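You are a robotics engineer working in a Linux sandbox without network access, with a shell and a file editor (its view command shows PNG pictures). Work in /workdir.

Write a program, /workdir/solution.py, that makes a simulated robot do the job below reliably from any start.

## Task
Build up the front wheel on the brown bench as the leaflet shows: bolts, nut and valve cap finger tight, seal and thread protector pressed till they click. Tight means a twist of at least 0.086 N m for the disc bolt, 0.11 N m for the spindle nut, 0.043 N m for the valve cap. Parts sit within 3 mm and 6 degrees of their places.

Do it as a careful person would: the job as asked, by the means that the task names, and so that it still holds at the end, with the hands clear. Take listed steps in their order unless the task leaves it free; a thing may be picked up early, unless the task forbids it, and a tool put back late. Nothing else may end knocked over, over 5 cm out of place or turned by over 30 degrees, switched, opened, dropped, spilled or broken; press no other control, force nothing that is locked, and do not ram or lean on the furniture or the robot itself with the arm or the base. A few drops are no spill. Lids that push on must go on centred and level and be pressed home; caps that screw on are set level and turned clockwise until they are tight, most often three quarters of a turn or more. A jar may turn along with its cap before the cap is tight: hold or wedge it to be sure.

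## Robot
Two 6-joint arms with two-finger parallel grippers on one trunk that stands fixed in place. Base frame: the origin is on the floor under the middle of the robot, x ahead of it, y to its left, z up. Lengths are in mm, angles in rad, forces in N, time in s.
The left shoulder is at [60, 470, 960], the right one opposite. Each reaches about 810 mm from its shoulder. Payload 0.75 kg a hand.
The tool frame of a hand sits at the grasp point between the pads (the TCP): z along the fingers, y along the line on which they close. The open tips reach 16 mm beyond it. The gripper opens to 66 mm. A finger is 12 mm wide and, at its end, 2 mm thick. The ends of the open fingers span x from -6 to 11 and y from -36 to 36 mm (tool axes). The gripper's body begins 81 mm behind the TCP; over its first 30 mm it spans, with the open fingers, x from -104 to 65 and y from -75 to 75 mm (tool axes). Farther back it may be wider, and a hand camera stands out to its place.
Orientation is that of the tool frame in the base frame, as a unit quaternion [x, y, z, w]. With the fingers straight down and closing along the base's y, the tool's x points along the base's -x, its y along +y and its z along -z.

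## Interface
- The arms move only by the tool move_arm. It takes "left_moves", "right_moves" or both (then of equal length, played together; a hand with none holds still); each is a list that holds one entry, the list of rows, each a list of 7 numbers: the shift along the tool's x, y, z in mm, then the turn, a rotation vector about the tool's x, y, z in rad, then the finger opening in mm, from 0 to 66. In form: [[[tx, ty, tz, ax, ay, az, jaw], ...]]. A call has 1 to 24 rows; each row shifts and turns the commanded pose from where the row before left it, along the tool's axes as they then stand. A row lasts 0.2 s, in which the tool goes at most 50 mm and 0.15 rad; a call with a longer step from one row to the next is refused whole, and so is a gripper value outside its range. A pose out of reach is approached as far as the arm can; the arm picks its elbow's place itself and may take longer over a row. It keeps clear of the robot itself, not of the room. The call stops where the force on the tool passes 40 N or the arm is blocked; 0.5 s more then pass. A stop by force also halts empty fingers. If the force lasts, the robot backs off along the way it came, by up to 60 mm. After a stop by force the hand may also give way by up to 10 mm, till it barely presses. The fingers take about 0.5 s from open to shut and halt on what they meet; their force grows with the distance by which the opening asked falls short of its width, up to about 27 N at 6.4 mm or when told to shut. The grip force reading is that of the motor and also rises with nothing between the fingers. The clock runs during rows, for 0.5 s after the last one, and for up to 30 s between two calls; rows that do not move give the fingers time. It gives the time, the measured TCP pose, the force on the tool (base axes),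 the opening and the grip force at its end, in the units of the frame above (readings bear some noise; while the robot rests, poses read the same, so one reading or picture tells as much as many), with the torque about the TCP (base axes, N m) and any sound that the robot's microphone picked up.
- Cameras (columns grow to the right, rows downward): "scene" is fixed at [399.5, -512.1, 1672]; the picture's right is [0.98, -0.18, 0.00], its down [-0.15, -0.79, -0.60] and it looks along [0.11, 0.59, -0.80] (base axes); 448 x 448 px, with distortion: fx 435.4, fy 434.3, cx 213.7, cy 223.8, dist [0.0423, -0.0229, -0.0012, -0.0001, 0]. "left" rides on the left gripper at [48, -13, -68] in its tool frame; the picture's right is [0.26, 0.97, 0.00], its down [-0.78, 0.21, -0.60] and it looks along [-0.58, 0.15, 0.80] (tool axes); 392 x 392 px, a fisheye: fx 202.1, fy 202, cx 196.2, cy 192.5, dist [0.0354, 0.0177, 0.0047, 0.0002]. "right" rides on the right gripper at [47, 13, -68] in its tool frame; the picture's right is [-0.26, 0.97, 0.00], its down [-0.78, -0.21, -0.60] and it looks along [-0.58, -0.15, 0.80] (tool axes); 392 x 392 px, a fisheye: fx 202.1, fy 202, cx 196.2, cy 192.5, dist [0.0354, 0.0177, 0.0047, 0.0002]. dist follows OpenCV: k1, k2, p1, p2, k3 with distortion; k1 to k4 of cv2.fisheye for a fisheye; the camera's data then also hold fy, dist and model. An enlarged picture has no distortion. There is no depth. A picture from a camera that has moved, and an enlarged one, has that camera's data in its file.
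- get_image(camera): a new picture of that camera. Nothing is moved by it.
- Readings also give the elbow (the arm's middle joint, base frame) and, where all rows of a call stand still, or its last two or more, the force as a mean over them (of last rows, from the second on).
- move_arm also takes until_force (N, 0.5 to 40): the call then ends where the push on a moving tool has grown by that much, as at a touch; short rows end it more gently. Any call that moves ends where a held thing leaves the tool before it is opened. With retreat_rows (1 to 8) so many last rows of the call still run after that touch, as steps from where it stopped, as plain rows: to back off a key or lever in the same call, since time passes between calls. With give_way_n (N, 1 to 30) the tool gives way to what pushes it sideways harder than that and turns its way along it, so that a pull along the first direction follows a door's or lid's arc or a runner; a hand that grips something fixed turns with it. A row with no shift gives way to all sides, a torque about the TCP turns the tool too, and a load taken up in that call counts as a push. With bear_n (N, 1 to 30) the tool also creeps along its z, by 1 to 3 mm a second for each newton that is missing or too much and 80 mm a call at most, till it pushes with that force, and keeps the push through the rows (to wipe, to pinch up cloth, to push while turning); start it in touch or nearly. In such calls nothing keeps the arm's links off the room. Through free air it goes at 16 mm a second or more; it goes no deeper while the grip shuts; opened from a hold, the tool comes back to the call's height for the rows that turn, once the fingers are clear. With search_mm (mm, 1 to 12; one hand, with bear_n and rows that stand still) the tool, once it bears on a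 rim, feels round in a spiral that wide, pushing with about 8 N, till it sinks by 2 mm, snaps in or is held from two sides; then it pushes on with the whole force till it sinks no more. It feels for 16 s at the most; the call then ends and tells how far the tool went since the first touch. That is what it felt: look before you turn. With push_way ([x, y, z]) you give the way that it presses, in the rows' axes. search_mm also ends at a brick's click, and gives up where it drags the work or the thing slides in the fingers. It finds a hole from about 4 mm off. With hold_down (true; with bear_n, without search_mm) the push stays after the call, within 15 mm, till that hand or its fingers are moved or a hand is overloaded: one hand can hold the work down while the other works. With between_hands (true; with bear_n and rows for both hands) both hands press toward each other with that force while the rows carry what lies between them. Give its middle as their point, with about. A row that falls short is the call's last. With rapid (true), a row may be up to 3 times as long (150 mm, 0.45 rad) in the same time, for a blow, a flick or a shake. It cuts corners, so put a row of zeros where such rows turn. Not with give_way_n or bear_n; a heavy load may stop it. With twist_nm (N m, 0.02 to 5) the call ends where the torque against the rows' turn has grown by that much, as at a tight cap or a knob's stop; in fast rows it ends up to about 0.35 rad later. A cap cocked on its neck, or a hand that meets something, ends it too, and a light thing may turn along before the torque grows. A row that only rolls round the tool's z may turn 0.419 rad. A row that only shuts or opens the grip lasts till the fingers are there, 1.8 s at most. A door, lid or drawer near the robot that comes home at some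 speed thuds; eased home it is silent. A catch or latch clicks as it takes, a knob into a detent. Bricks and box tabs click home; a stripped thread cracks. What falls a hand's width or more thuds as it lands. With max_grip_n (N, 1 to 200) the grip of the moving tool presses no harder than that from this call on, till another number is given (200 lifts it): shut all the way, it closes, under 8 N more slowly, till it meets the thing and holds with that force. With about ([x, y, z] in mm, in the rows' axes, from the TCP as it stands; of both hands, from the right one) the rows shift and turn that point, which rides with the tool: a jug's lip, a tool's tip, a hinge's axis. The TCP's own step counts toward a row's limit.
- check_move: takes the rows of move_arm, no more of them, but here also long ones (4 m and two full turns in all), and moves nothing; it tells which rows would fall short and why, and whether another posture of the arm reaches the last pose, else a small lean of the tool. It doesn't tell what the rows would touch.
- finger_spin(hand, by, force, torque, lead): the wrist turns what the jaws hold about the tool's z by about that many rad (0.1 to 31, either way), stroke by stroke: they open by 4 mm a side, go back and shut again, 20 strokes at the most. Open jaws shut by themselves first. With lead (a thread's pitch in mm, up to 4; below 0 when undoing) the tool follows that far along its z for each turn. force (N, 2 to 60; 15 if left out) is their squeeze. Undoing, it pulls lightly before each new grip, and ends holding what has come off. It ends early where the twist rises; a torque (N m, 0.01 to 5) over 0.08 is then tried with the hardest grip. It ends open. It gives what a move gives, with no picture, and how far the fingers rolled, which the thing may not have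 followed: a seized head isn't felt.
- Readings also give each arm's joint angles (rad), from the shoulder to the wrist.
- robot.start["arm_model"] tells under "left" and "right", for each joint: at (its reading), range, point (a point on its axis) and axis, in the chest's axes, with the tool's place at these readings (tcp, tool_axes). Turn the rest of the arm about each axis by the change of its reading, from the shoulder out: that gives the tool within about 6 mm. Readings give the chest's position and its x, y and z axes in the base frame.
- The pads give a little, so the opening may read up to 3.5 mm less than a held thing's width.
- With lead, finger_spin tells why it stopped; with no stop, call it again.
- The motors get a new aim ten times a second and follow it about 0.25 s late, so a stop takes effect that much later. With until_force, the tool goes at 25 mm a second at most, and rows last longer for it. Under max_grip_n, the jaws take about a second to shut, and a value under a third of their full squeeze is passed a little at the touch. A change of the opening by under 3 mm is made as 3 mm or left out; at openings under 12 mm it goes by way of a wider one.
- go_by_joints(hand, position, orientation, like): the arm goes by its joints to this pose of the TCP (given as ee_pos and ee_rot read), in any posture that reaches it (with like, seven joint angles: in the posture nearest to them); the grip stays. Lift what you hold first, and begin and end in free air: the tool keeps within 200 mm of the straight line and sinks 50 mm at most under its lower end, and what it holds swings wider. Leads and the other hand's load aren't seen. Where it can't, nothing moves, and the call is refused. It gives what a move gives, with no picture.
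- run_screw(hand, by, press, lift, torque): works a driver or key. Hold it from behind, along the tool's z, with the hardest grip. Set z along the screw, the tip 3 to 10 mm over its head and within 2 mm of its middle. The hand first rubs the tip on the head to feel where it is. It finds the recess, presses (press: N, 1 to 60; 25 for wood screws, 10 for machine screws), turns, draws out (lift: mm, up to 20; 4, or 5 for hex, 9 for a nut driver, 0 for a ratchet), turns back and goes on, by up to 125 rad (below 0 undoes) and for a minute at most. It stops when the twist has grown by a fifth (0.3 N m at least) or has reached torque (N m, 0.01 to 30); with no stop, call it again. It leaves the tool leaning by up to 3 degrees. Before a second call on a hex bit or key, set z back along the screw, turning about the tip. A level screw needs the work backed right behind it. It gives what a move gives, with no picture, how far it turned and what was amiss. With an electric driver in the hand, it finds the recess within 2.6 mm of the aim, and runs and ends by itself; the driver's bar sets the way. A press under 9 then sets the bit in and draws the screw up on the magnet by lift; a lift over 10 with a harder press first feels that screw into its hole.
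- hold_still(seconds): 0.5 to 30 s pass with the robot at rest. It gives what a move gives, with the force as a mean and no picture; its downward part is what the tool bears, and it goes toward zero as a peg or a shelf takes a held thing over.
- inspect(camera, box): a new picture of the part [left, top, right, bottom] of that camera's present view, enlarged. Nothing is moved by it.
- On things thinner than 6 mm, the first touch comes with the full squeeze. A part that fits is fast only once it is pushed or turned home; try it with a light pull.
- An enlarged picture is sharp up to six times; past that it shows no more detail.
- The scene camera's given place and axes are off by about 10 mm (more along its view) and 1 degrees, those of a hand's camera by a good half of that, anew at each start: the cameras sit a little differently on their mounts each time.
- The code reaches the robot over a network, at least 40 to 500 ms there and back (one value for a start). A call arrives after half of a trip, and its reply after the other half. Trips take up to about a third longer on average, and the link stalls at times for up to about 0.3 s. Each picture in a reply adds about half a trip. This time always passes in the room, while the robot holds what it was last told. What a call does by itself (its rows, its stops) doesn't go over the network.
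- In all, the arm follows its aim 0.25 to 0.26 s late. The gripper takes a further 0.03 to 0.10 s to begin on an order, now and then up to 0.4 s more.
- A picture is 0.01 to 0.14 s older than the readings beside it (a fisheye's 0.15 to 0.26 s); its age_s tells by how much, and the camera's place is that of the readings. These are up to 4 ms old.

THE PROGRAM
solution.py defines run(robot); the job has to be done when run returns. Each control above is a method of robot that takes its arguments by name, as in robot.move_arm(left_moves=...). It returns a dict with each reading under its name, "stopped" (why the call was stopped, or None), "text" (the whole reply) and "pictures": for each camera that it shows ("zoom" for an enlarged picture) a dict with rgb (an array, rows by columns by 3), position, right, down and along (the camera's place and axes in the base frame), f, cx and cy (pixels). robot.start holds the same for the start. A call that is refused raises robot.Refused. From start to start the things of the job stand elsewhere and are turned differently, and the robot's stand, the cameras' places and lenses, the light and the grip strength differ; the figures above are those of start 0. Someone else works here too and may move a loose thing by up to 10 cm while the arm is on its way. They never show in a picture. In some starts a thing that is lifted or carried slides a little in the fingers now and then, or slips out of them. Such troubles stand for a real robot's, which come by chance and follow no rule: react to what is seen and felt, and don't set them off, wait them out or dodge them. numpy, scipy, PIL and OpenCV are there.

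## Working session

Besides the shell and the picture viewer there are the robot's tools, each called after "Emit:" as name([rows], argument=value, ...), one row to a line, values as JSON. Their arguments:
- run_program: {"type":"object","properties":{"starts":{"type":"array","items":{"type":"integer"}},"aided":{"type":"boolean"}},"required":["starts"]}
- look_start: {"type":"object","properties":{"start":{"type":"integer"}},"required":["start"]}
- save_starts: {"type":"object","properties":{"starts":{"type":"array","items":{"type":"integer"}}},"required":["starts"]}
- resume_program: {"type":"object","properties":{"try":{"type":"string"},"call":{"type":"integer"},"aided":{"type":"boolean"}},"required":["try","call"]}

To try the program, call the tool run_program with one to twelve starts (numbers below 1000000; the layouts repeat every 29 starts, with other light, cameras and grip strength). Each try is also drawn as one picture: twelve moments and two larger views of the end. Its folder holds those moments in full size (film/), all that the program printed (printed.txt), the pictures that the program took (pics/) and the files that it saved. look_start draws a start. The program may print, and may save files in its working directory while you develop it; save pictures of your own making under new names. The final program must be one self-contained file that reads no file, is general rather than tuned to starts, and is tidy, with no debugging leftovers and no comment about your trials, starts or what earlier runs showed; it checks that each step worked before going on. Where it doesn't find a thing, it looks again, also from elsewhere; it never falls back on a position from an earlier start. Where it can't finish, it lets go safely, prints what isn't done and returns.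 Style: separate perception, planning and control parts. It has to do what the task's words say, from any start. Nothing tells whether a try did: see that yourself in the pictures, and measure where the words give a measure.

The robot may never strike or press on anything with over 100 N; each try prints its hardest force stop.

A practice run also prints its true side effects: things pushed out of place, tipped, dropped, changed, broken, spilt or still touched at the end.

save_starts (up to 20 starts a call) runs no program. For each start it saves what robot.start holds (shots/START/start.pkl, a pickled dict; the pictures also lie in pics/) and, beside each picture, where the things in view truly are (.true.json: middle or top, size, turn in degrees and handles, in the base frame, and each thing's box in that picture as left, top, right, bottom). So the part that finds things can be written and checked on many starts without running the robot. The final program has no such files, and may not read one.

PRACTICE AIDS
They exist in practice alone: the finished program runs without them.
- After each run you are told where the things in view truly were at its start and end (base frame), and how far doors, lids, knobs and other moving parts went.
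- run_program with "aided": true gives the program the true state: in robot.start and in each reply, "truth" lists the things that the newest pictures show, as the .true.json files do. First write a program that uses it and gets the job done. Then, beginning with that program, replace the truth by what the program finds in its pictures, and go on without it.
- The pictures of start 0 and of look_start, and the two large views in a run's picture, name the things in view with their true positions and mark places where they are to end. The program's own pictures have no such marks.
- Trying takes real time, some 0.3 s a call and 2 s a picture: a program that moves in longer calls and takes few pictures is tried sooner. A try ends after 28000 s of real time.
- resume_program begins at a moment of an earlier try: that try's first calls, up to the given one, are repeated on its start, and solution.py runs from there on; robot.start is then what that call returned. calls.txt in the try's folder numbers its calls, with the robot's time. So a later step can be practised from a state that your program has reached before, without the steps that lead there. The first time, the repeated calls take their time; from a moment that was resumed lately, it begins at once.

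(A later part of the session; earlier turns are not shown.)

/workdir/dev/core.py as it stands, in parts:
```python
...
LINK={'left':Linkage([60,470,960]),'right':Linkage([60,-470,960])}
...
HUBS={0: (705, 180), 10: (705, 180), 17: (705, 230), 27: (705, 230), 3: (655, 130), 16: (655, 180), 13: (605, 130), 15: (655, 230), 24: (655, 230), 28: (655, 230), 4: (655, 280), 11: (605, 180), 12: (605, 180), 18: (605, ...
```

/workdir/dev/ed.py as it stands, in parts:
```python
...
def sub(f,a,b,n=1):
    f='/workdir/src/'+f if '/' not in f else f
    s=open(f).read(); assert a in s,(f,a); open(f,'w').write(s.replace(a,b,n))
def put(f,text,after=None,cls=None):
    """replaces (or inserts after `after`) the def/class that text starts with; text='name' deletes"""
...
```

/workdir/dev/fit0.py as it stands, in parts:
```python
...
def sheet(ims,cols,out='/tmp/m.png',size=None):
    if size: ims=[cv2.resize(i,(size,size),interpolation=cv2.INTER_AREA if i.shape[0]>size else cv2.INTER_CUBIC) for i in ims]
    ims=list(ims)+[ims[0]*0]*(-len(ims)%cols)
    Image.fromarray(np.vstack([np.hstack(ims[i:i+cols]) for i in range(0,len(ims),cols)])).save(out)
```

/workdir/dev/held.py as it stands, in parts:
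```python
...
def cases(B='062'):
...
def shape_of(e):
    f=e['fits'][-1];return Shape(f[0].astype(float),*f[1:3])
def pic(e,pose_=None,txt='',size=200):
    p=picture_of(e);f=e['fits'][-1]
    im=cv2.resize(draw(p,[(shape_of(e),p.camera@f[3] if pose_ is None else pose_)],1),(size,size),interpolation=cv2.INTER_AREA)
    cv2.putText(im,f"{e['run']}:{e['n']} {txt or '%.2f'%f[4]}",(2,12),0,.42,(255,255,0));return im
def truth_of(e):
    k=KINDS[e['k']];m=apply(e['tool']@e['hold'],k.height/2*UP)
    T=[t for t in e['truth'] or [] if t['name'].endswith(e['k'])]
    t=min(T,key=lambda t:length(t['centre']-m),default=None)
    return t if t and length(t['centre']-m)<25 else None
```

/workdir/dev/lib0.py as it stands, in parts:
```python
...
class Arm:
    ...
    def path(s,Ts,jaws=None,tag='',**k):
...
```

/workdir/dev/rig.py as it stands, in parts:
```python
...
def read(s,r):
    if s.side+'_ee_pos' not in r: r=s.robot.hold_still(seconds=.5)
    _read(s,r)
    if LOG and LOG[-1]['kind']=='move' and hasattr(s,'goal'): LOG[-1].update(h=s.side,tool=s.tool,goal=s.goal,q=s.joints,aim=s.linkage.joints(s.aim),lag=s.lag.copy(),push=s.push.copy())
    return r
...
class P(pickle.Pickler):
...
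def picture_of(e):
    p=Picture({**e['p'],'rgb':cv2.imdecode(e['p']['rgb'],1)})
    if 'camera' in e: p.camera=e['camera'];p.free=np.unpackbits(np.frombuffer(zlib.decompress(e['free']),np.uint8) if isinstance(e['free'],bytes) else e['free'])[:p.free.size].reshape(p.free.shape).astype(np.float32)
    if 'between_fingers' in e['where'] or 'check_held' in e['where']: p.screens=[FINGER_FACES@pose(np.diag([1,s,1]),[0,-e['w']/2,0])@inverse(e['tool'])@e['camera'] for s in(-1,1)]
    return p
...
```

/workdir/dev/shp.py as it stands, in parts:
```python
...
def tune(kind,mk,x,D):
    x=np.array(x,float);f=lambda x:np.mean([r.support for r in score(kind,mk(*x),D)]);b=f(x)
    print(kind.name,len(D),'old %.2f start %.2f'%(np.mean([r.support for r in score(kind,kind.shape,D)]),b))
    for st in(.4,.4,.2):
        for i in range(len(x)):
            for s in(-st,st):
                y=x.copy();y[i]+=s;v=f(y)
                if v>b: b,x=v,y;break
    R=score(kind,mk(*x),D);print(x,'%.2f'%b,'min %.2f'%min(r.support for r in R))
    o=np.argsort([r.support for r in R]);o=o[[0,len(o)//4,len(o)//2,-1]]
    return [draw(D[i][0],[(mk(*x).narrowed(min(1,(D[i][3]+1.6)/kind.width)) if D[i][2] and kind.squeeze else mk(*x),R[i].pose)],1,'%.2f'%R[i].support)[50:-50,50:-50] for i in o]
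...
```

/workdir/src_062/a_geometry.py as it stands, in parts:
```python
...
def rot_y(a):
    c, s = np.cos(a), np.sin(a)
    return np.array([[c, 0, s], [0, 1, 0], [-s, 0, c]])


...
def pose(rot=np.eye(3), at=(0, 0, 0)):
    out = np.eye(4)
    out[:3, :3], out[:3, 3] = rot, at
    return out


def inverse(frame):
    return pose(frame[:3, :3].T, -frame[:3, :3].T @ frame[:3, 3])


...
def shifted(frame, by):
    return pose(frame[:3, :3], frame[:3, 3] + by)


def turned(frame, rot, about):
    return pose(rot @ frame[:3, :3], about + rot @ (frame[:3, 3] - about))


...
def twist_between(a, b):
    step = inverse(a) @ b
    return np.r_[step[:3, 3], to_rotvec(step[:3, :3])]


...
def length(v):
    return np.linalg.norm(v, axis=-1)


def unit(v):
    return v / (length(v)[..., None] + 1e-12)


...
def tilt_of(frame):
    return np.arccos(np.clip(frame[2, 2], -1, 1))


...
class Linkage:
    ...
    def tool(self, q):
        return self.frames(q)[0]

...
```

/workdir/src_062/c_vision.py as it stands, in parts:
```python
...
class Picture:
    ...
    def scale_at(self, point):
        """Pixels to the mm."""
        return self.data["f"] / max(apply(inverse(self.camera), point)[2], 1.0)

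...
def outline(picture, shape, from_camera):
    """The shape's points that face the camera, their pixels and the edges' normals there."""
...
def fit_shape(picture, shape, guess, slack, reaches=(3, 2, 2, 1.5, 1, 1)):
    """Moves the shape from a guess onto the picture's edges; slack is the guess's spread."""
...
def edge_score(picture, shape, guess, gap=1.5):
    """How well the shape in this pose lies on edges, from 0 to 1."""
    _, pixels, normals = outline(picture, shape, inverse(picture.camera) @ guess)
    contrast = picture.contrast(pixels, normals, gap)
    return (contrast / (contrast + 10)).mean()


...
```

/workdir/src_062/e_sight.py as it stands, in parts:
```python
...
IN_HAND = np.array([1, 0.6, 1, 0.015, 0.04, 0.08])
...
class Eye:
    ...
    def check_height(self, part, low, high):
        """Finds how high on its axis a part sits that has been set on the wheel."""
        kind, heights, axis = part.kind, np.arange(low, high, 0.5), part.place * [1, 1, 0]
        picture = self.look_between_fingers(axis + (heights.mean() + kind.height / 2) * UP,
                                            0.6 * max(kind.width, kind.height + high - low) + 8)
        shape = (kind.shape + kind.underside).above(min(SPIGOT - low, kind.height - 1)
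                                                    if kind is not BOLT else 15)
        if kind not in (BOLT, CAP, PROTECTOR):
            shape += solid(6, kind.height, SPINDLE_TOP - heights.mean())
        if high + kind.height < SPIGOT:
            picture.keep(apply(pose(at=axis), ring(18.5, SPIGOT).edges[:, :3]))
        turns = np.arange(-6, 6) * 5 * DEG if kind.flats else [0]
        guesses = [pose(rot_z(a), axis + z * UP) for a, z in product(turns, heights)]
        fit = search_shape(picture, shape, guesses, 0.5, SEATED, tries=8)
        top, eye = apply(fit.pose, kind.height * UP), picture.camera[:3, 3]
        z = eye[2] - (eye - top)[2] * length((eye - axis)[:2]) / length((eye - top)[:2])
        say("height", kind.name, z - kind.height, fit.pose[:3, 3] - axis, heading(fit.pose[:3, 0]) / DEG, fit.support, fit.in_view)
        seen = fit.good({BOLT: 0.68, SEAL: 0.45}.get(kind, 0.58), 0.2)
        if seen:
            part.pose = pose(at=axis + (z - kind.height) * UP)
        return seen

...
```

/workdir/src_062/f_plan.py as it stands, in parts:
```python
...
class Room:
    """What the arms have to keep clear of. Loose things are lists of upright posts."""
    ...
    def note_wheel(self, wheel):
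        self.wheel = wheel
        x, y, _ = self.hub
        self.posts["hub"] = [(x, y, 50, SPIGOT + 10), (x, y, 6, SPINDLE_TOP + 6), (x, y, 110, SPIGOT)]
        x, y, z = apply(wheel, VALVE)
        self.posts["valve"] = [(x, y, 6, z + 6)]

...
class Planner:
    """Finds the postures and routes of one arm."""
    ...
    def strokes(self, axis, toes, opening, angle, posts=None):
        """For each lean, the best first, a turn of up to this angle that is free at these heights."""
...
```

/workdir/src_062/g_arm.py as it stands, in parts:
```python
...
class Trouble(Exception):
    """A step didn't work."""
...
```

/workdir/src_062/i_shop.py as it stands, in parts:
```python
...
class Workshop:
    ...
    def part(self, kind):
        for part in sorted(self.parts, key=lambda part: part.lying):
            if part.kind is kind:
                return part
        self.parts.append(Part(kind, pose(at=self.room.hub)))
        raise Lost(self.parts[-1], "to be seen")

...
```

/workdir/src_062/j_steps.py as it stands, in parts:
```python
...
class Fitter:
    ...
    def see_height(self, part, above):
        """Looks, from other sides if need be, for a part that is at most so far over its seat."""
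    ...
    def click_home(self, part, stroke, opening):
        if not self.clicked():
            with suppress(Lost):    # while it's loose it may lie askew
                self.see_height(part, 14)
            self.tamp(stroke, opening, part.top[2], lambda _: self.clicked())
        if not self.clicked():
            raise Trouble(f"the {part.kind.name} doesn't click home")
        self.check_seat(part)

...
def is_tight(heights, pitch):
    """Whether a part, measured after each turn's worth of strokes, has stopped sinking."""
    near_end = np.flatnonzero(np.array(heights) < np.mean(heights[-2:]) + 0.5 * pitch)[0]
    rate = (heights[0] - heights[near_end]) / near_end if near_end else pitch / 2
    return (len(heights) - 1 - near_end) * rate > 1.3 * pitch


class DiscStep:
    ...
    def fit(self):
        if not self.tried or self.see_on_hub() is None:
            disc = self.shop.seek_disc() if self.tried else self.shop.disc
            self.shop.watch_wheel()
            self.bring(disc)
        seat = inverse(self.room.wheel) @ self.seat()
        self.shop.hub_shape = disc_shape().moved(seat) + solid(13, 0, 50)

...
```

```bash
cd /workdir/dev; cat main.py exp_lie.py; cat ed.py; cat rig.py | head -150
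```

```text
import sys; sys.path.insert(0,'/workdir/dev')
from rig import *
OLD={'bearings':0,'survey':1,'tube':2,'bearing':3,'seal':4,'brought':4,'disc':5}
@guarded
def run(robot):
    shop=auto(robot);S=leaflet(shop)
    shop.mounted=getattr(shop,'mounted',[])
    k=-1 if shop.stage is None else OLD.get(shop.stage,shop.stage)
    for i,(n,f) in list(enumerate(S))[k+1:int(open("/workdir/dev/upto").read())+1]:
        t=carry_out(shop,f)
        if t: raise t
        checkpoint(shop,i)
    shop.clear_hands();[h.park() for h in shop.hands];print('ALL DONE')
import sys; sys.path.insert(0,'/workdir/dev')
from rig import *
def topple(shop,kind,rng):
    part=shop.part(kind);ls=np.array([-15,-5,5])*DEG if kind is not WASHER else LEANS
    hand,m=shop.best_hand(part,ls)
    if m<0: return False
    shop.use(hand).take(part,ls);arm=hand.arm
    lean=55*DEG if kind is not WASHER else hand.lean
    for _ in range(3000):
        spot=shop.room.hub*[1,1,0]+[rng.uniform(-270,-120),rng.uniform(-420,300),BENCH]
        tool=hand_pose(spot+(18+.4*max(kind.toe,0))*UP,hand.planner.bearing_of(spot)+rng.uniform(-1.5,1.5),lean)
        if shop.room.is_free(spot) and hand.planner.reaches(tool,.8) and hand.planner.clearance(tool,45,load=arm.load)>8: break
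    arm.travel(tool);arm.grip(45);hand.part=None;arm.load=();arm.wait(2)
    shop.recover(Lost(part,'here'));say('truth',tr(kind.name.split()[-1]))
    return True
@guarded
def run(robot):
    shop=Workshop(robot);shop.get_bearings();st=start_no()%29;rng=np.random.default_rng(start_no())
    def trial(kind):
        t=carry_out(shop,lambda:shop.fetch(kind,LEANS));print(kind.name,'->',t or 'ok',end='; ')
        if t is None: shop.left.see_hold()
    if st in(10,16,17,25):
        shop.survey();checkpoint(shop,1);print([(p.kind.name,p.middle.round()) for p in shop.parts if p.lying],len(shop.parts))
        if st==10: shop.ferry(shop.part(TUBE),LEANS)
        for p in list(shop.parts):
            if p.kind is BOLT and not p.lying: shop.parts.remove(p)
        return trial(BOLT)
    shop.parts=true_parts(st);t=[t for n,t in things(st) if t['name'].endswith('brake disc')][0];shop.disc=pose(at=[*t['centre'][:2],DISC_REST]);shop.note_parts()
    K=[TUBE,COLLAR,CAP,TUBE,PROTECTOR,WASHER];k=start_no()%6;done=[]
    for kind in K[k:]+K[:k]:
        if robot.t>620 or kind in done: continue
        done.append(kind)
        try:
            if topple(shop,kind,rng): 
                part=shop.part(kind);print('lying' if part.lying else 'upright',end=' ')
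                if kind is WASHER: trial(kind);shop.clear_hands()
                elif part.lying:
                    t=carry_out(shop,lambda:shop.ferry(part,LEANS));shop.use(shop.left).hover(part,LEANS);print(kind.name,t or 'raised',shop.left.eye.check_part(part,5),tr(kind.name.split()[-1]),end='; ')
        except Trouble as e: print(kind.name,'FAIL',e,end='; ');shop.lost.clear();shop.clear_hands()
import re
def sub(f,a,b,n=1):
    f='/workdir/src/'+f if '/' not in f else f
    s=open(f).read(); assert a in s,(f,a); open(f,'w').write(s.replace(a,b,n))
def put(f,text,after=None,cls=None):
    """replaces (or inserts after `after`) the def/class that text starts with; text='name' deletes"""
    f='/workdir/src/'+f;s=open(f).read();text=text.strip('\n')
    m=re.match(r'( *)(?:def|class) (\w+)',text);name=m.group(2) if m else text
    o=s.index('class '+cls) if cls else 0
    def span(name):
        m=re.compile(r'^( *)(?:def|class) '+name+r'\b',re.M).search(s,o)
        if not m: return None
        e=re.compile(r'\n+(?= {0,%d}[^ \n)])|\n*\Z'%len(m.group(1))).search(s,m.end());return m.start(),e.start(),e.end()
    sp=span(name)
    if not m: s=s[:sp[0]].rstrip('\n')+s[sp[1]:]
    elif sp: s=s[:sp[0]]+text+s[sp[1]:]
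    else: sp=span(after);s=s[:sp[1]]+('\n\n' if m.group(1) else '\n\n\n')+text+s[sp[1]:]
    open(f,'w').write(s)
"""dev harness: logs calls, pictures and fits; checkpoints"""
from core import *
import core, zlib, io, traceback
LOG=[];KINDS={'tube':TUBE,'bearing':BEARING,'seal':SEAL,'bolt':BOLT,'collar':COLLAR,'washer':WASHER,'nut':NUT,'cap':CAP,'protector':PROTECTOR}
def start_no(): return int(''.join(ch for ch in os.getcwd().split('start')[-1].split('_')[0] if ch.isdigit()))
def where():
    f=sys._getframe(2);n=[]
    while f and f.f_code.co_name!='run': n.append(f.f_code.co_name);f=f.f_back
    return '/'.join(x for x in n[::-1] if x not in('send','command','follow','approach','<lambda>','call','logged'))
class Proxy:
    def __init__(s,robot,n=0): s._r,s.n,s.start,s.Refused,s.t=robot,n,robot.start,robot.Refused,robot.start.get('time_s',0);Proxy.me=s
    def __getattr__(s,name):
        def call(**k):
            s.n+=1;w=where()
            try: r=getattr(s._r,name)(**k)
            except s.Refused as e: LOG.append(dict(kind='refused',n=s.n,t=s.t,where=w,text=str(e)));say('refused',w[-40:],str(e)[:90]);raise
            s.t=r.get('time_s',s.t);s.truth=r.get('truth');s.reply=r
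            if name in('inspect','get_image'):
                d=list(r['pictures'].values())[0];LOG.append(dict(kind='pic',n=s.n,t=s.t,where=w,h=k['camera'],id=id(d['rgb']),p={**d,'rgb':cv2.imencode('.jpg',d['rgb'],[cv2.IMWRITE_JPEG_QUALITY,92])[1]},truth=s.truth,fits=[]))
            else:
                LOG.append(dict(kind='move',n=s.n,t=s.t,where=w,name=name,args=k,r={a:b for a,b in r.items() if a not in('pictures','truth','text')}))
                if r['stopped'] or r.get('heard'): say('>>',w[-40:],str(r['stopped'])[:80],r.get('heard') or '')
            return r
        return call
def say(*a,loud=False):
    t=f'[{Proxy.me.n} {Proxy.me.t:.0f}s] '+' '.join('%.2f'%x if isinstance(x,float) else str(x) for x in a)
    open('said.txt','a').write(t+'\n')
    if loud or a[0]=='CHECKPOINT': print(t)
core.say=say
def entry(picture): return next((e for e in LOG[::-1] if e.get('id')==id(picture.rgb)),None)
_ss=core.search_shape
def _search(picture,shape,*a,**k):
    f=_ss(picture,shape,*a,**k);e=entry(picture)
    if e is None: e=dict(kind='pic',n=Proxy.me.n,t=Proxy.me.t,where='check_fingers/x',h='x',p={**picture.data,'rgb':cv2.imencode('.png',picture.rgb)[1]},fits=[]) if hasattr(Proxy,'me') else {};LOG.append(e)
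    if e: e['fits'].append((shape.edges.astype(np.float32),shape.walls,shape.solids,f.from_camera,f.support,f.in_view))
    return f
core.search_shape=search_shape=_search
_fh=core.fit_held
def _held(picture,shape,tool,hold):
    f=_fh(picture,shape,tool,hold);e=entry(picture)
    if e: e['fits'].append((shape.edges.astype(np.float32),shape.walls,shape.solids,f.from_camera,f.support,f.in_view));e.update(hold=hold)
    return f
core.fit_held=_held
_look=Eye.look
def logged(s,X,*a,**k):
    p=_look(s,X,*a,**k);entry(p).update(camera=p.camera,free=zlib.compress(np.packbits(p.free>.5).tobytes()),w=s.arm.width,tool=s.arm.tool,at=np.array(X));return p
Eye.look=logged
_read=Arm.read
def read(s,r):
    if s.side+'_ee_pos' not in r: r=s.robot.hold_still(seconds=.5)
    _read(s,r)
    if LOG and LOG[-1]['kind']=='move' and hasattr(s,'goal'): LOG[-1].update(h=s.side,tool=s.tool,goal=s.goal,q=s.joints,aim=s.linkage.joints(s.aim),lag=s.lag.copy(),push=s.push.copy())
    return r
Arm.read=read
class P(pickle.Pickler):
    def persistent_id(s,o): return 'robot' if isinstance(o,Proxy) else o.name if isinstance(o,Kind) else None
class U(pickle.Unpickler):
    def persistent_load(s,i): return getattr(Proxy,'me',None) if i=='robot' else next(k for k in vars(core).values() if isinstance(k,Kind) and k.name==i)
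def checkpoint(shop,name):
    shop.left.arm.wait();P(open(f'state_{Proxy.me.n}.pkl','wb')).dump(shop);say('CHECKPOINT',name)
def state(run,n='*'): return U(open(sorted(glob.glob(f'/workdir/runs/{run}/state_{n}.pkl'),key=os.path.getmtime)[-1],'rb')).load()
def restore(run,n): Proxy.me.n=n;return state(run,n)
def guarded(f):
    def run(robot):
        t0=time.process_time()
        try: f(Proxy(robot))
        except Exception: say(' < '.join(f'{f.name}:{f.lineno}' for f in traceback.extract_tb(sys.exc_info()[2])[:0:-1]),repr(sys.exc_info()[1]),loud=True)
        pickle.dump(LOG,open('log.pkl','wb'));say('end; cpu',round(time.process_time()-t0))
    return run
def picture_of(e):
    p=Picture({**e['p'],'rgb':cv2.imdecode(e['p']['rgb'],1)})
    if 'camera' in e: p.camera=e['camera'];p.free=np.unpackbits(np.frombuffer(zlib.decompress(e['free']),np.uint8) if isinstance(e['free'],bytes) else e['free'])[:p.free.size].reshape(p.free.shape).astype(np.float32)
    if 'between_fingers' in e['where'] or 'check_held' in e['where']: p.screens=[FINGER_FACES@pose(np.diag([1,s,1]),[0,-e['w']/2,0])@inverse(e['tool'])@e['camera'] for s in(-1,1)]
    return p
def kind_of(name): return next((k for n,k in KINDS.items() if name.endswith(n)),None)
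def true_parts(st): return [Part(kind_of(t['name']),pose(rot_z((t['yaw']+90)*DEG),[*t['centre'][:2],{BOLT:746,WASHER:754}.get(kind_of(t['name']),740)])) for n,t in things(st) if kind_of(t['name'])]
def things(st):
    from plan1 import things;return things(st%29)
def tr(name,truth=None): return [(t['centre'],t['yaw'],t['tilt'],t['foot_top_z']) for t in truth or Proxy.me.truth or [] if name in t['name']]
def scene(X,radius):
    sc=Picture(pickle.load(open(f'/workdir/shots/{start_no()%29}/start.pkl','rb'))['pictures']['scene']);X=np.array(X,float)
    hw=max(sc.scale_at(X)*radius,20);uv=np.clip(sc.pixels(X),hw,448-hw);Proxy.me.inspect(camera='scene',box=[int(v) for v in (*(uv-hw),*(uv+hw))])
def true_room(st):
    room=Room();room.wheel=pose(at=[*HUBS[st%29],865.]);hub=room.hub;parts=true_parts(st)
    for p in parts: room.note(p)
    room.posts['hub']=[(*hub[:2],50,869),(*hub[:2],6,910),(hub[0]-171.4,hub[1]-15,4,877.2)]
    return room,hub,parts
def checkpoint(shop,name):
    shop.left.arm.wait();shop.stage=name;shop.t=Proxy.me.t;P(open(f'state_{Proxy.me.n}.pkl','wb')).dump(shop);say('cp',name);print(f'{name}@{Proxy.me.n}',end=' ')
def auto(robot):
    """the workshop of the checkpoint at which this try resumes, or a new one"""
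    if robot.start['time_s']<1: shop=Workshop(robot);shop.stage=None;return shop
    for f in sorted(glob.glob(f'/workdir/runs/0[4-9]*_start{start_no()}/state_*.pkl')+glob.glob(f'/workdir/runs/[1-9]*_start{start_no()}/state_*.pkl'))[::-1]:
        shop=U(open(f,'rb')).load()
        if np.abs(shop.left.arm.posture-robot.start['left_joint angles']).max()<.01 and abs(getattr(shop,'t',0)-robot.start['time_s'])<.6:
            robot.n=int(f.split('_')[-1][:-4]);return shop
def stages(shop,steps):
    names=[None]+[n for n,_ in steps]
    for n,f in steps[names.index(shop.stage):]:
        for k in range(3):
            try: f();break
            except Lost as e:
                say('TROUBLE',n,e,loud=True)
                if k==2: raise
                shop.recover(e)
        checkpoint(shop,n)
_say=say
def say(*a,loud=False):
    if a[0]=='TROUBLE':
        a=a+('@'+'<'.join(f.name for f in traceback.extract_tb(a[1].__traceback__)[:0:-1][:4]),);say.n=getattr(say,'n',0)+1
        pickle.dump(LOG,open('log.pkl','wb'))
        if say.n>int(open('/workdir/dev/maxtrouble').read()): _say(*a,loud=True);raise RuntimeError('dev stop')
    if a[0]=='height': a=a+([(t[3][0],t[1]) for t in tr(a[1].split()[-1]) if t[3][0]>780],)
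    _say(*a,loud=loud)
core.say=say
```

```bash
cd /workdir/dev; cat held.py fall1.py core.py; ls /workdir; ls /workdir/runs 2>/dev/null | tail -15
```

```text
from rig import *
def cases(B='062'):
    f=f'/tmp/held{B}.pkl'
    if os.path.exists(f): return pickle.load(open(f,'rb'))
    out=[]
    for r in sorted(glob.glob(f'/workdir/runs/{B}_*')):
        K={int(l.split()[0][1:]):[k for k in KINDS if k in l.split(' [')[0]][0] for l in open(r+'/said.txt') if '] hold' in l}
        for e in load(os.path.basename(r)):
            if e['kind']=='pic' and 'hold' in e and e['n'] in K: e['k']=K[e['n']];e['run']=r.split('start')[-1];out.append(e)
    pickle.dump(out,open(f,'wb'));return out
def shape_of(e):
    f=e['fits'][-1];return Shape(f[0].astype(float),*f[1:3])
def pic(e,pose_=None,txt='',size=200):
    p=picture_of(e);f=e['fits'][-1]
    im=cv2.resize(draw(p,[(shape_of(e),p.camera@f[3] if pose_ is None else pose_)],1),(size,size),interpolation=cv2.INTER_AREA)
    cv2.putText(im,f"{e['run']}:{e['n']} {txt or '%.2f'%f[4]}",(2,12),0,.42,(255,255,0));return im
def truth_of(e):
    k=KINDS[e['k']];m=apply(e['tool']@e['hold'],k.height/2*UP)
    T=[t for t in e['truth'] or [] if t['name'].endswith(e['k'])]
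    t=min(T,key=lambda t:length(t['centre']-m),default=None)
    return t if t and length(t['centre']-m)<25 else None
from rig import *
from copy import copy
RINGS=sum((ring(r,0,count=48) for r in (28.65,54.9,82.5,109.85)),Shape())
def guess_fallen(picture,middle):
    view,spots,sight=copy(picture),[],unit(middle-picture.camera[:3,3])
    tilts=[n*15*DEG*level(a) for n in range(4) for a in np.linspace(0,2*np.pi,max(1,6*n),endpoint=False)]
    for tilt,depth in product(tilts,range(-75,76,15)):
        frame=pose(from_rotvec(tilt),middle+depth*sight)
        if frame[:3,2]@sight<-.4:
            view.camera=inverse(frame)@picture.camera
            spots+=[(score,frame@pose(at=place)) for place,score in spot_rings(view,np.zeros(3),120,(28.65,54.9,82.5),2.5,1)]
    spots.sort(key=lambda s:-s[0])
    fits=[fit_shape(picture,RINGS,g,[10,10,10,.2,.2,.01],(6,5,4,3,2,2,1.5,1)) for _,g in spots[:8]]
    return spots[0][0],max(fits,key=lambda f:f.support)
if __name__=='__main__':
  ims=[]
  for r,ns in(('062_start31',[537,540,543,549,555]),('062_start46',[690,693,705]),('062_start40',[655,646]),('062_start55',[590,584]),('062_start39',[27,30,33])):
    L=load(r)
    for e in L:
        if e['kind']=='pic' and e['n'] in ns:
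            p=picture_of(e);t0=time.time();s,f=guess_fallen(p,e['at'])
            print(r[-2:],e['n'],round(s,2),round(f.support,2),round(f.in_view,2),f.pose[:3,3].round(),round(tilt_of(f.pose)/DEG),[t[::2] for t in tr('brake disc',e['truth'] or [{'name':''}])],round(time.time()-t0,1))
            ims.append(cv2.resize(draw(p,[(RINGS,f.pose)],1),(240,240),interpolation=cv2.INTER_AREA))
  sheet(ims,5)
import os
os.environ.setdefault('OMP_NUM_THREADS','1');os.environ.setdefault('OPENBLAS_NUM_THREADS','1')
import glob, pickle, time, sys, json
for _f in sorted(glob.glob('/workdir/src/*.py')): exec(compile(open(_f).read(),_f,'exec'))
from PIL import Image
np.set_printoptions(precision=2,suppress=True,linewidth=200)
def sheet(ims,cols,out='/tmp/m.png',size=None):
    if size: ims=[cv2.resize(i,(size,size),interpolation=cv2.INTER_AREA if i.shape[0]>size else cv2.INTER_CUBIC) for i in ims]
    ims=list(ims)+[ims[0]*0]*(-len(ims)%cols)
    Image.fromarray(np.vstack([np.hstack(ims[i:i+cols]) for i in range(0,len(ims),cols)])).save(out)
def draw(pic,items=(),s=2,text=''):
    im=cv2.resize(pic.rgb,None,fx=s,fy=s,interpolation=cv2.INTER_CUBIC)
    for k,(shape,P) in enumerate(items):
        _,uv,_=outline(pic,shape,inverse(pic.camera)@P)
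        if not len(uv): continue
        fr=pic.sample(pic.free,uv)
        for p,f in zip(np.clip((uv+.5)*s-.5,-99,5000),fr): cv2.circle(im,(int(p[0]*16),int(p[1]*16)),12,[(0,255,0),(0,200,255),(255,0,255)][k%3] if f>.5 else (255,0,0),-1,cv2.LINE_AA,4)
    cv2.putText(im,text,(4,13*s),0,.45*s,(255,255,0),s)
    return im
def load(run): return pickle.load(open(glob.glob(f'/workdir/runs/{run}')[-1]+'/log.pkl','rb'))
LINK={'left':Linkage([60,470,960]),'right':Linkage([60,-470,960])}
MOUNT0={'left':pose(from_rotvec([-0.5434,-0.4183,1.2642]),[48.3,-12.4,-70.2]),'right':pose(from_rotvec([-0.4478,-0.5824,1.7592]),[48,12.6,-67.5])}
def show_err(c,side):
    e=c.errors[side];return f"dq {e[:6]/DEG} mount {e[6:9]} {e[9:12]/DEG} sag {e[12:]/DEG}"
def truth0(st):
    d={}
    for c in ['scene','left','right']:
        for t in json.load(open(f'/workdir/shots/{st%29}/pics/000_{c}.true.json'))['things']: d[(t['name'],tuple(t['centre']))]=t
    return list(d.values())

HUBS={0: (705, 180), 10: (705, 180), 17: (705, 230), 27: (705, 230), 3: (655, 130), 16: (655, 180), 13: (605, 130), 15: (655, 230), 24: (655, 230), 28: (655, 230), 4: (655, 280), 11: (605, 180), 12: (605, 180), 18: (605, 180), 2: (605, 230), 14: (605, 230), 20: (605, 230), 5: (605, 280), 19: (605, 280), 9: (605, 330), 1: (555, 180), 21: (555, 280), 6: (555, 230), 7: (555, 230), 8: (555, 230), 22: (555, 230), 23: (555, 230), 25: (555, 230), 26: (555, 230)}
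dev
mont.py
pics
runs
shots
solution.py
src
src_060
src_062
start0
061_start25
061_start4
061_start7
062_start30
062_start31
062_start32
062_start37
062_start39
062_start40
062_start44
062_start45
062_start46
062_start50
062_start54
062_start55
```

```bash
cd /workdir/dev; cat sd.sh nutlog.py yaws.py; ./sd.sh 062_start40 975 1012 | cut -c1-170
```

```text
#!/bin/bash
# sd.sh RUN a b
awk -v a=$2 -v b=$3 '{x=substr($1,2)+0; if(x>=a&&x<=b){$1=$1;print}}' /workdir/runs/$1/said.txt | cut -c1-${4:-130}
from rig import *
import re
B=sys.argv[1];what=sys.argv[2]
for r in sorted(glob.glob(f'/workdir/runs/{B}_*')):
    T=open(r+'/said.txt').read().split('\n');on=False;out=[]
    for l in T:
        if 'fetched' in l:
            on=what in l
            if on: out.append('\n  lean '+l.split()[-1])
        if not on: continue
        nums=re.findall(r'-?\d+\.?\d*',l.split('] ',1)[-1])
        if '] stroke' in l and 'arc' not in ' '.join(out).split('lean')[-1]: out.append('arc %.0f%s'%(float(nums[1])-float(nums[2]),'' if 'None' in l else 'B'))
        if '] height' in l: out.append('|%.1f'%(float(nums[0])%100))
        if '  end' in l:
            d=np.hypot(float(nums[1]),float(nums[2]));out.append('.' if d<3 else '%d'%d)
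        if '>>' in l: out.append('F' if 'force' in l else 'L' if 'left the tool' in l else 'T' if 'turn' in l else '')
        if 'missed' in l: out.append('m')
        if 'TROUBLE' in l: out.append('!!');on=False
    print(r[-7:],' '.join(out).replace(' .','.'))
from rig import *
for r in sorted(glob.glob(f'/workdir/runs/{sys.argv[1]}_*')):
    seq=[]
    for e in load(os.path.basename(r)):
        if e['kind']=='pic' and 'gauge' in e['where'] and e['truth']:
            k=e['where'].split('fit_')[1].split('/')[0];T=[t for t in e['truth'] if t['name'].endswith(k) and length(t['centre'][:2]-e['at'][:2])<20]
            if not seq or seq[-1][0]!=k or length(seq[-1][1][:2]-e['at'][:2])>20: seq.append((k,e['at'],[]))
            seq[-1][2].append('%d'%T[0]['yaw'] if T else '?')
    print(r[-2:],' | '.join(f'{k[0]}{len(y)}:'+' '.join(y[-4:]) for k,_,y in seq))
[976 1325s] grip 35.50 [ 0.17 -0.58 0.38]
[977 1327s] end 11.00 [-1.7 2.1 -0.63] -46.97 [-18. 8. 4.1]
[981 1332s] height disc bolt 855.56 [ 1.25 -0.12 854.48] 12.80 0.91 1.00 [(855.0, -168.0)]
[983 1339s] grip 37.10 [-0.82 -1.44 -2.69]
[984 1341s] end 11.20 [-3.43 3.66 -4.27] -47.08 [-25.4 12.7 5.3]
[988 1351s] grip 35.50 [ 0.84 -0.57 0.41]
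[989 1353s] end 10.80 [-2.07 2.46 -1.22] -46.81 [-22.8 11.2 5.9]
[991 1361s] grip 35.60 [-0.16 -0.44 0.53]
[992 1363s] end 11.20 [-2.23 2.19 -1.32] -46.43 [-23.1 9.9 4.8]
[994 1371s] grip 36.00 [-0.17 -0.78 1.45]
[995 1373s] end 11.00 [-2.89 2.7 -0.67] -46.70 [-20.5 10. 5.6]
[997 1381s] grip 35.80 [ 0.39 -0.82 1.59]
[998 1383s] >> carry_out/fit_bolt/screw/turn stopped in row 7 (left hand): the torque grew by the amount asked; the commanded
[999 1383s] end 4.00 [15.16 22.2 3.65] -30.18 [ 0.3 -0.7 -1.6]
```

```bash
cd /workdir/dev; python3 - <<'EOF'
import glob,re,numpy as np
# distribution of end offsets of strokes by kind / braced
for B in ('062',):
  for r in sorted(glob.glob(f'/workdir/runs/{B}_*')):
    cur=None;out=[]
    for l in open(r+'/said.txt'):
        if '] stroke' in l:
            w=l.split();cur=[round(float(w[3])),'B' if 'None' not in l else 'f',[]];out.append(cur)
        m=re.search(r'  end ([\d.]+) \[([^\]]*)\]',l)
        if m and cur: cur[2].append(np.linalg.norm(np.array(m.group(2).split(),float)[:2]))
    print(r[-2:],' | '.join(f"{a}{b} n{len(c)} {np.median(c):.1f}/{np.max(c):.1f}" for a,b,c in out if c))
EOF
```

```text
30 15f n90 0.6/1.9 | 25f n35 1.1/2.8 | 10f n24 0.7/1.3 | 20f n24 1.0/2.0 | 10f n22 1.3/10.4 | 10f n4 9.4/9.8 | 10f n9 6.0/13.9 | 10f n4 8.6/8.8 | 10f n4 8.5/9.1 | 10f n4 8.4/12.6
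31 
32 55B n40 2.4/3.0 | 45f n90 0.9/2.3 | 40f n40 1.2/2.2 | 35f n28 1.3/2.9 | 45f n45 0.7/1.9 | 10f n6 1.0/1.9
37 10f n48 0.4/1.7 | 5f n24 1.1/5.0 | 5f n24 1.1/2.4 | 5f n24 0.4/1.3 | 5f n27 0.8/13.9 | 5f n4 9.9/10.6 | 5f n7 9.9/11.1 | 5f n10 10.7/12.9 | 5f n7 10.6/12.0 | 5f n10 8.9/11.4 | 5f n7 8.7/13.4
39 55B n40 0.7/2.2 | 50f n96 0.8/1.7 | 50f n45 0.7/2.8 | 50f n28 0.8/2.8 | 45f n28 1.5/2.7 | 45f n28 1.5/3.0 | 45f n28 1.4/2.4 | 45f n28 1.5/2.3 | 45f n28 1.4/1.8 | 45f n28 1.3/2.1 | 45f n28 1.3/1.6
40 45B n41 3.2/26.9 | 45B n24 3.5/4.8 | 40f n49 0.7/2.2 | 40f n24 0.6/1.8 | 15f n24 0.5/1.5 | 25f n20 0.5/7.3 | 5f n15 0.6/2.1
44 40B n56 2.6/4.5 | 35f n63 1.4/3.1 | 35f n20 0.6/1.8 | 25f n24 1.6/2.5 | 35f n20 2.0/3.8 | 10f n6 1.1/1.6
45 40B n40 2.1/3.5 | 35f n88 1.2/2.6 | 35f n28 0.6/3.6 | 35f n24 1.0/3.2 | 40f n32 0.7/4.1 | 5f n15 0.6/1.4
46 
50 5f n40 0.9/2.8 | 5f n24 1.0/12.8 | 5f n24 1.2/2.1 | 5f n24 0.9/1.8 | 20f n24 0.8/5.2 | 5f n12 0.5/2.6
54 10f n48 0.5/1.7 | 5f n24 0.8/2.3 | 5f n24 0.7/2.4 | 10f n24 1.1/4.6 | 10f n24 1.0/13.4 | 10f n4 10.1/12.7 | 10f n4 10.7/11.7 | 10f n4 9.1/10.1 | 10f n8 9.3/10.8 | 10f n13 2.3/13.1 | 5f n15 1.0/3.6
55 10f n48 0.7/2.7 | 5f n24 1.1/2.2 | 5f n24 0.9/1.6 | 5f n24 0.8/2.3 | 5f n25 1.2/10.3 | 5f n6 8.6/9.4 | 5f n5 9.1/11.2 | 5f n5 9.4/9.6 | 5f n6 8.9/11.5 | 5f n4 8.8/9.8 | 5f n6 9.3/11.5
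```

```bash
cd /workdir/dev; python3 - <<'EOF'
import glob,re,numpy as np,collections
np.set_printoptions(precision=1,suppress=True,linewidth=200)
S={'tube':790,'bearing':850,'seal':862,'collar':862,'washer':884,'protector':900}
D=collections.defaultdict(list)
for r in sorted(glob.glob('/workdir/runs/06[02]_*')+glob.glob('/workdir/runs/05[5-9]_*')):
    try: T=open(r+'/said.txt').read().split('\n')
    except: continue
    for l in T:
        m=re.search(r'height (?:\w+ )?(\w+) ([\d.]+) \[([^\]]*)\] (\S+) (\S+) (\S+) \[(.*)\]',l)
        if m and m.group(1) in S:
            k=m.group(1);f=np.array(m.group(3).split(),float);t=re.findall(r'\(([\d.]+)',m.group(7))
            if float(m.group(5))<(.45 if k=='seal' else .58) or float(m.group(6))<.2: continue
            if t and float(t[0])>S[k]+1.1: continue
            D[k].append((float(m.group(2))-S[k],f[2]-S[k]))
for k,v in D.items():
    v=np.array(v);print(k,len(v),'ray',np.sort(v[:,0])[-5:],'fit',np.sort(v[:,1])[-5:],'min',np.sort(v.min(1))[-5:])
EOF
python3 - <<'EOF'
import sys;sys.path.insert(0,'/workdir/dev')
from rig import *
for h in sorted(set(HUBS.values())):
    room=Room();room.note_wheel(pose(at=[*h,865.]));P=Planner(LINK['left'],room);t0=time.time()
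    S=P.strokes(room.hub,(FLANGE,SPINDLE_TOP+NUT.toe+15),28,120*DEG)
    print(h,' '.join(f'{s.lean/DEG:.0f}:{(s.first-s.last)/DEG:.0f}({s.merit:.2f})' for s in S),round(time.time()-t0,1))
EOF
```

```text
tube 19 ray [0.2 0.4 0.6 0.7 2. ] fit [2.5 2.5 2.5 2.6 2.8] min [0.2 0.4 0.6 0.7 2. ]
bearing 29 ray [2.6 2.7 3.1 3.1 3.3] fit [0.5 0.8 0.8 0.9 1.1] min [0.5 0.8 0.8 0.9 1.1]
seal 28 ray [1.5 3.  4.3 4.5 5. ] fit [3.  4.8 5.1 5.5 7.1] min [1.3 3.  4.3 4.5 5. ]
collar 12 ray [-1.1 -1.  -0.9 -0.8 -0.7] fit [-0.2 -0.1 -0.1  0.4  0.6] min [-1.1 -1.  -0.9 -0.8 -0.7]
washer 12 ray [-0.4 -0.1 -0.1  0.1  0.1] fit [-0.1 -0.   0.   0.3  0.5] min [-0.4 -0.1 -0.1  0.1  0.1]
protector 8 ray [-0.1 -0.   0.   0.8  1.3] fit [-0.3 -0.   0.1  0.4  1.4] min [-0.3 -0.1 -0.1  0.1  1.3]
(555, 180) 15:120(1.26) 20:120(1.25) 10:120(1.24) 25:120(1.23) 30:120(1.22) 35:120(1.19) 40:120(1.11) 5:90(1.03) 45:75(0.67) 50:66(0.59) 0.2
(555, 230) 5:120(1.33) 10:120(1.31) 15:120(1.30) 20:120(1.28) 25:120(1.25) 30:120(1.22) 35:120(1.19) 40:120(1.07) 45:78(0.71) 50:75(0.65) 0.3
(555, 280) 5:120(1.36) 10:120(1.34) 15:120(1.31) 20:120(1.28) 25:120(1.25) 30:120(1.22) 35:120(1.18) 40:120(1.05) 45:87(0.75) 50:78(0.70) 0.3
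(605, 130) 45:114(0.99) 40:108(0.96) 35:96(0.94) 30:84(0.86) 25:54(0.67) 50:51(0.46) 0.1
(605, 180) 40:120(1.12) 35:120(1.10) 30:114(1.07) 45:120(1.05) 25:102(1.01) 20:78(0.88) 50:54(0.50) 0.1
(605, 230) 25:120(1.20) 30:120(1.19) 35:120(1.17) 20:120(1.15) 40:120(1.15) 15:102(1.05) 45:120(1.01) 50:54(0.54) 10:30(0.50) 0.2
(605, 280) 15:120(1.26) 20:120(1.25) 25:120(1.23) 30:120(1.21) 10:120(1.21) 35:120(1.19) 40:120(1.12) 45:72(0.66) 5:42(0.65) 50:69(0.58) 0.2
(605, 330) 10:120(1.29) 5:120(1.29) 15:120(1.28) 20:120(1.27) 25:120(1.25) 30:120(1.22) 35:120(1.19) 40:120(1.09) 45:72(0.68) 50:66(0.62) 0.2
(655, 130) 50:84(0.79) 45:78(0.73) 40:60(0.65) 35:30(0.39) 0.1
(655, 180) 45:96(0.89) 50:102(0.89) 40:90(0.84) 35:72(0.77) 30:48(0.59) 0.1
(655, 230) 45:114(0.99) 40:108(0.97) 35:96(0.94) 30:84(0.86) 25:54(0.68) 50:51(0.46) 0.1
(655, 280) 40:120(1.08) 45:120(1.06) 35:114(1.05) 30:108(1.01) 25:90(0.93) 20:60(0.74) 50:51(0.48) 0.1
(705, 180) 50:66(0.63) 45:48(0.53) 40:12(0.11) 0.1
(705, 230) 50:84(0.76) 45:72(0.71) 40:54(0.61) 35:24(0.31) 0.1
```

```bash
cd /workdir/dev; python3 - <<'EOF'
from ed import *
sub('j_steps.py',"return (len(heights) - 1 - near_end) * rate > 1.3 * pitch","return (len(heights) - 1 - near_end) * min(rate, pitch) > 1.7")
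sub('e_sight.py',"""        z = eye[2] - (eye - top)[2] * length((eye - axis)[:2]) / length((eye - top)[:2])
""","""        z = eye[2] - (eye - top)[2] * length((eye - axis)[:2]) / length((eye - top)[:2])
        if kind is BEARING:     # it is seen steeply, and its size in the picture tells more
            z = top[2]
""")
put('j_steps.py','''
    def check_seat(self, part, limit=2.5):
        if self.see_height(part, 6) > limit:
            raise Trouble(f"the {part.kind.name} stands proud of its seat")
''')
sub('j_steps.py',"""doesn't click home")
        self.check_seat(part)""","""doesn't click home")
        self.check_seat(part, 5.5)""")
EOF
cat > held2.py <<'EOF'
from held import *
def extent(picture,shape,guess):
    _,pixels,_=outline(picture,shape,inverse(picture.camera)@guess)
    return len(np.unique(np.round(pixels/picture.scale_at(guess[:3,3])),axis=0))
def fit_held2(picture, shape, tool, hold):
    def merit(fit):
        return fit.support*min(1,extent(picture,shape,fit.pose)/max(extent(picture,shape,tool@hold),30))
    best = fit_shape(picture, shape, tool @ hold, IN_HAND / 4, (5, 3, 2, 2, 1.5, 1, 1))
    if merit(best) < 0.8:
        across = unit(np.cross(PAD - LENS, [0, 1, 0]))
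        slid = [tool @ shifted(turned(hold, rot_y(a * DEG), PAD), s * across + d * unit(PAD - LENS))
                for a, s, d in product(range(-20, 21, 5), np.arange(-8, 8, 0.5), (-6, -3, 0, 3, 6))]
        slid.sort(key=lambda guess: -edge_score(picture, shape, guess))
        other = max((fit_shape(picture, shape, guess, IN_HAND) for guess in [best.pose] + slid[:6]),key=merit)
        if merit(other) > max(merit(best) + 0.12, 0.6):
            best=other
    best.support=merit(best)
    return best
if __name__=='__main__':
    ims=[];C=cases();print(len(C))
    for e in C:
        old=inverse(e['tool'])@e['camera']@e['fits'][-1][3];d=twist_between(e['hold'],old)/[1,1,1,DEG,DEG,DEG]
        if length(d[:3])<2 and length(d[3:5])<5: continue
        p=picture_of(e);f=fit_held2(p,shape_of(e),e['tool'],e['hold']);n=twist_between(e['hold'],inverse(e['tool'])@f.pose)/[1,1,1,DEG,DEG,DEG]
        t=truth_of(e)
        print(e['run'],e['n'],e['k'],'old %.2f'%e['fits'][-1][4],d[[0,2,4]].round(1),'new %.2f'%f.support,n[[0,2,4]].round(1),'tilt',round(tilt_of(f.pose)/DEG),t and t['tilt'])
        if length((n-d)[:5])>1: ims+=[pic(e),pic(e,f.pose,'new %.2f'%f.support)]
    sheet(ims,6)
EOF
time python3 held2.py
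```

```text
354
30 394 bearing old 0.93 [-0.8  0.6  7.5] new 0.92 [-0.8  0.7  7.6] tilt 8 7
30 515 seal old 0.84 [ 1.2 -1.9 -1.6] new 0.85 [ 0.7 -1.4 -1. ] tilt 1 1
30 538 seal old 0.74 [ 1.8 -2.1 -2.3] new 0.76 [ 1.4 -1.6 -1.7] tilt 2 0
30 732 bolt old 0.95 [ 1.6 -2.   0.9] new 0.94 [ 1.6 -2.   0.9] tilt 1 1
30 760 bolt old 0.86 [ 5.9 -4.8 -5.5] new 0.97 [ 0.3 -1.5  1.4] tilt 2 0
30 774 bolt old 0.65 [-6.9  4.  10.8] new 0.62 [-6.9  4.3 10.6] tilt 10 11
30 1215 bolt old 0.81 [ 3.  -4.9  0.5] new 0.86 [ 0.6 -2.4 -2. ] tilt 2 1
30 1229 bolt old 0.68 [-0.6  5.5 -4.5] new 0.65 [-5.5  5.7  4.2] tilt 4 0
30 1241 bolt old 0.93 [-1.2 -2.1  7. ] new 0.92 [-1.2 -2.3  7.5] tilt 3 0
30 1254 bolt old 0.88 [ 1.2 -1.6  1.7] new 0.92 [ 1.1 -1.6  1.9] tilt 1 2
30 1271 bolt old 0.90 [  5.3  -1.5 -11.8] new 0.80 [ 3.9 -1.4 -8.9] tilt 5 5
30 1516 bolt old 0.98 [ 1.  -2.  -0.4] new 0.97 [ 1.1 -0.8 -2.6] tilt 3 1
30 1686 bolt old 0.84 [ 0.2 -4.5  1. ] new 0.89 [ 1.3 -4.3 -2.6] tilt 2 1
30 1734 bolt old 0.86 [ 2.4 -1.2 -0.5] new 0.83 [ 2.4 -1.  -0.9] tilt 1 0
30 1916 washer old 0.63 [ 0.1 -3.1 -0.7] new 0.63 [ 0.2 -3.2 -0.9] tilt 1 1
31 369 bearing old 0.93 [-0.3  2.   4.6] new 0.90 [-0.3  2.   4.5] tilt 5 4
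32 544 seal old 0.88 [ 0.6 -2.2 -1.9] new 0.85 [ 0.6 -2.2 -1.7] tilt 2 0
32 824 bolt old 0.83 [-12.3   1.4  14.3] new 0.78 [-12.4   1.4  14.2] tilt 14 0
32 1090 bolt old 0.96 [ 2.5 -1.5 -1. ] new 0.89 [-0.1 -0.5  0.2] tilt 1 1
32 1103 bolt old 0.91 [0.4 2.5 1.2] new 0.91 [0.2 2.6 0.9] tilt 1 0
32 1129 bolt old 0.94 [ 1.5 -1.5  1.1] new 0.95 [ 1.5 -1.5  1. ] tilt 0 0
32 1975 bolt old 0.96 [ 1.7 -1.4 -0.3] new 0.86 [ 1.7 -1.3 -0.6] tilt 1 0
32 2183 collar old 0.81 [ 1.7  1.9 -9.3] new 0.78 [ 1.5  2.  -9.4] tilt 9 4
32 2672 protector old 1.00 [0.2 1.4 5.2] new 0.95 [0.1 1.4 5.2] tilt 5 5
37 664 seal old 0.95 [ 0.9 -2.3 -1.8] new 0.96 [ 0.8 -2.3 -1.8] tilt 2 0
37 862 bolt old 1.00 [ 0.5 -2.   0.1] new 0.99 [-0.9 -1.5  3.1] tilt 3 1
37 891 bolt old 1.00 [1.9 0.8 0.3] new 0.95 [ 2.2  0.6 -0.3] tilt 1 1
37 1268 bolt old 0.98 [-0.3 -2.4  3.3] new 0.80 [-0.2 -0.2 -0. ] tilt 0 0
37 1292 bolt old 0.98 [ 0.6 -1.9  3.5] new 0.88 [0.2 0.1 0.4] tilt 1 0
37 1480 bolt old 0.97 [-0.1 -2.6  3.8] new 0.81 [ 0.  -0.2 -0.2] tilt 0 1
37 1904 washer old 0.73 [-0.2  2.3 11.3] new 0.72 [-1.   3.4 12.6] tilt 12 11
39 492 seal old 0.68 [ 1.9  6.5 13.7] new 0.35 [-0.  -0.2  0.8] tilt 1 0
39 503 seal old 0.73 [-2.6 -1.4  0.6] new 0.73 [ 5.7 -1.5  0.5] tilt 1 2
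39 770 bolt old 0.93 [ 0.5 -3.   0.9] new 0.94 [-0.5 -2.9  4. ] tilt 4 1
39 813 bolt old 0.95 [-0.3 -2.   1. ] new 0.94 [-1.4 -1.9  4.3] tilt 4 0
39 1094 bolt old 0.95 [ 1.  -3.1  2.5] new 0.86 [ 0.6 -2.2  2.2] tilt 2 1
39 1123 bolt old 0.94 [ 0.6 -2.  -1.1] new 0.94 [ 0.5 -2.  -1.1] tilt 1 2
39 1656 bolt old 0.98 [ 1.  -2.5  1.9] new 0.94 [-0.  -1.6  3.2] tilt 4 0
39 2329 washer old 0.83 [ 2.4  2.8 19.8] new 0.84 [-0.3 -0.9 -0.3] tilt 0 1
39 2359 washer old 0.67 [ 6.  -1.5  1.6] new 0.75 [ 6.   1.2 -0.2] tilt 1 16
39 2393 nut old 0.73 [ 5.4  5.5 11.3] new 0.80 [-0.3 -0.5 -1.9] tilt 2 2
39 2412 nut old 0.71 [7.3 6.4 0.4] new 0.91 [ -4.6  -4.6 -13.5] tilt 14 14
40 336 tube old 0.73 [-1.4  1.6 -0.5] new 0.71 [-1.4  1.7 -0.6] tilt 1 0
40 350 tube old 0.76 [-2.   0.1  2.9] new 0.74 [-2.   0.1  2.9] tilt 3 4
40 586 seal old 0.26 [ 0.2  2.4 -0.7] new 0.67 [ 0.   0.5 -0. ] tilt 1 1
40 838 bolt old 0.67 [ 1.8 -3.8 -2.2] new 0.67 [ 2.3 -4.  -1.5] tilt 1 2
40 1325 bolt old 0.92 [ 1.1 -1.6  1.9] new 0.85 [-0.1 -0.4 -0.2] tilt 0 0
40 1840 collar old 0.85 [ 0.1 -2.3 -0.8] new 0.78 [ 0.2 -2.1 -1.2] tilt 1 2
40 1916 bolt old 0.87 [ 1.5 -1.7 -0.7] new 0.90 [ 1.6 -1.5 -1.4] tilt 1 0
44 344 tube old 0.85 [-1.8  0.9  1.3] new 0.85 [-1.8  1.   1.3] tilt 2 2
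44 427 bearing old 0.97 [-0.9  1.5  5.6] new 0.97 [-0.9  1.5  5.6] tilt 5 5
44 1421 bolt old 0.95 [ 1.9 -2.1 -0.8] new 0.94 [-0.2 -1.3  1.5] tilt 2 2
44 1917 nut old 0.86 [-2.   2.7  4.6] new 0.84 [-2.1  2.8  4.6] tilt 5 4
45 497 tube old 0.73 [-3.7 -0.2  4.2] new 0.70 [-0.2  0.4 -0. ] tilt 0 1
45 508 tube old 0.74 [-0.1  2.7 -1.7] new 0.74 [-0.1  2.8 -1.8] tilt 2 4
45 728 seal old 0.78 [ 1.4 -1.7 -0.9] new 0.74 [-0.1 -0.9 -0.1] tilt 0 1
45 982 bolt old 0.91 [ 2.  -1.3 -0.9] new 0.86 [-0.  -0.4  0.3] tilt 1 1
45 1219 bolt old 0.95 [ 0.5 -2.7  3. ] new 0.94 [ 0.9 -2.4  1.3] tilt 1 0
45 1244 bolt old 0.96 [ 4.4 -1.3 -1.4] new 0.95 [ 1.7 -0.5  2.3] tilt 2 0
45 1784 bolt old 0.95 [ 1.  -1.8  0.1] new 0.93 [-0.6 -1.3  2.7] tilt 2 1
50 665 bolt old 0.97 [ 1.2 -2.6  1. ] new 0.89 [ 0.9 -1.8  0.5] tilt 0 0
50 957 bolt old 0.95 [ 1.1 -2.4  1.4] new 0.82 [ 0.3 -0.   0.2] tilt 0 1
50 1146 bolt old 0.98 [-0.7 -2.2  3.7] new 0.97 [ 0.5 -2.9  1.2] tilt 1 0
50 1169 bolt old 0.97 [ 0.5 -2.3  1.4] new 0.98 [ 0.6 -2.4  1.4] tilt 2 0
50 1620 nut old 0.91 [-2.   0.7 -0.1] new 0.78 [-2.2  0.7 -0.1] tilt 0 0
50 1661 nut old 0.85 [-1.4  2.   5.2] new 0.84 [-1.4  2.   5.2] tilt 5 5
54 1026 bolt old 0.97 [ 0.6 -2.4  2.5] new 0.97 [ 0.5 -2.5  3. ] tilt 3 0
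54 1039 bolt old 0.94 [ 1.8 -2.1  1.4] new 0.90 [ 1.7 -2.   1.3] tilt 1 3
54 1660 collar old 0.88 [-0.3  2.3 -0.1] new 0.85 [-0.1  1.8  0. ] tilt 1 3
55 396 bearing old 0.96 [-0.8  2.8  3.5] new 0.95 [-0.8  2.8  3.4] tilt 3 3
55 852 bolt old 0.97 [ 2.3 -1.5 -2.2] new 0.97 [ 2.1 -1.3 -2.2] tilt 0 0
real	0m28.248s
user	0m28.177s
sys	0m0.060s
```

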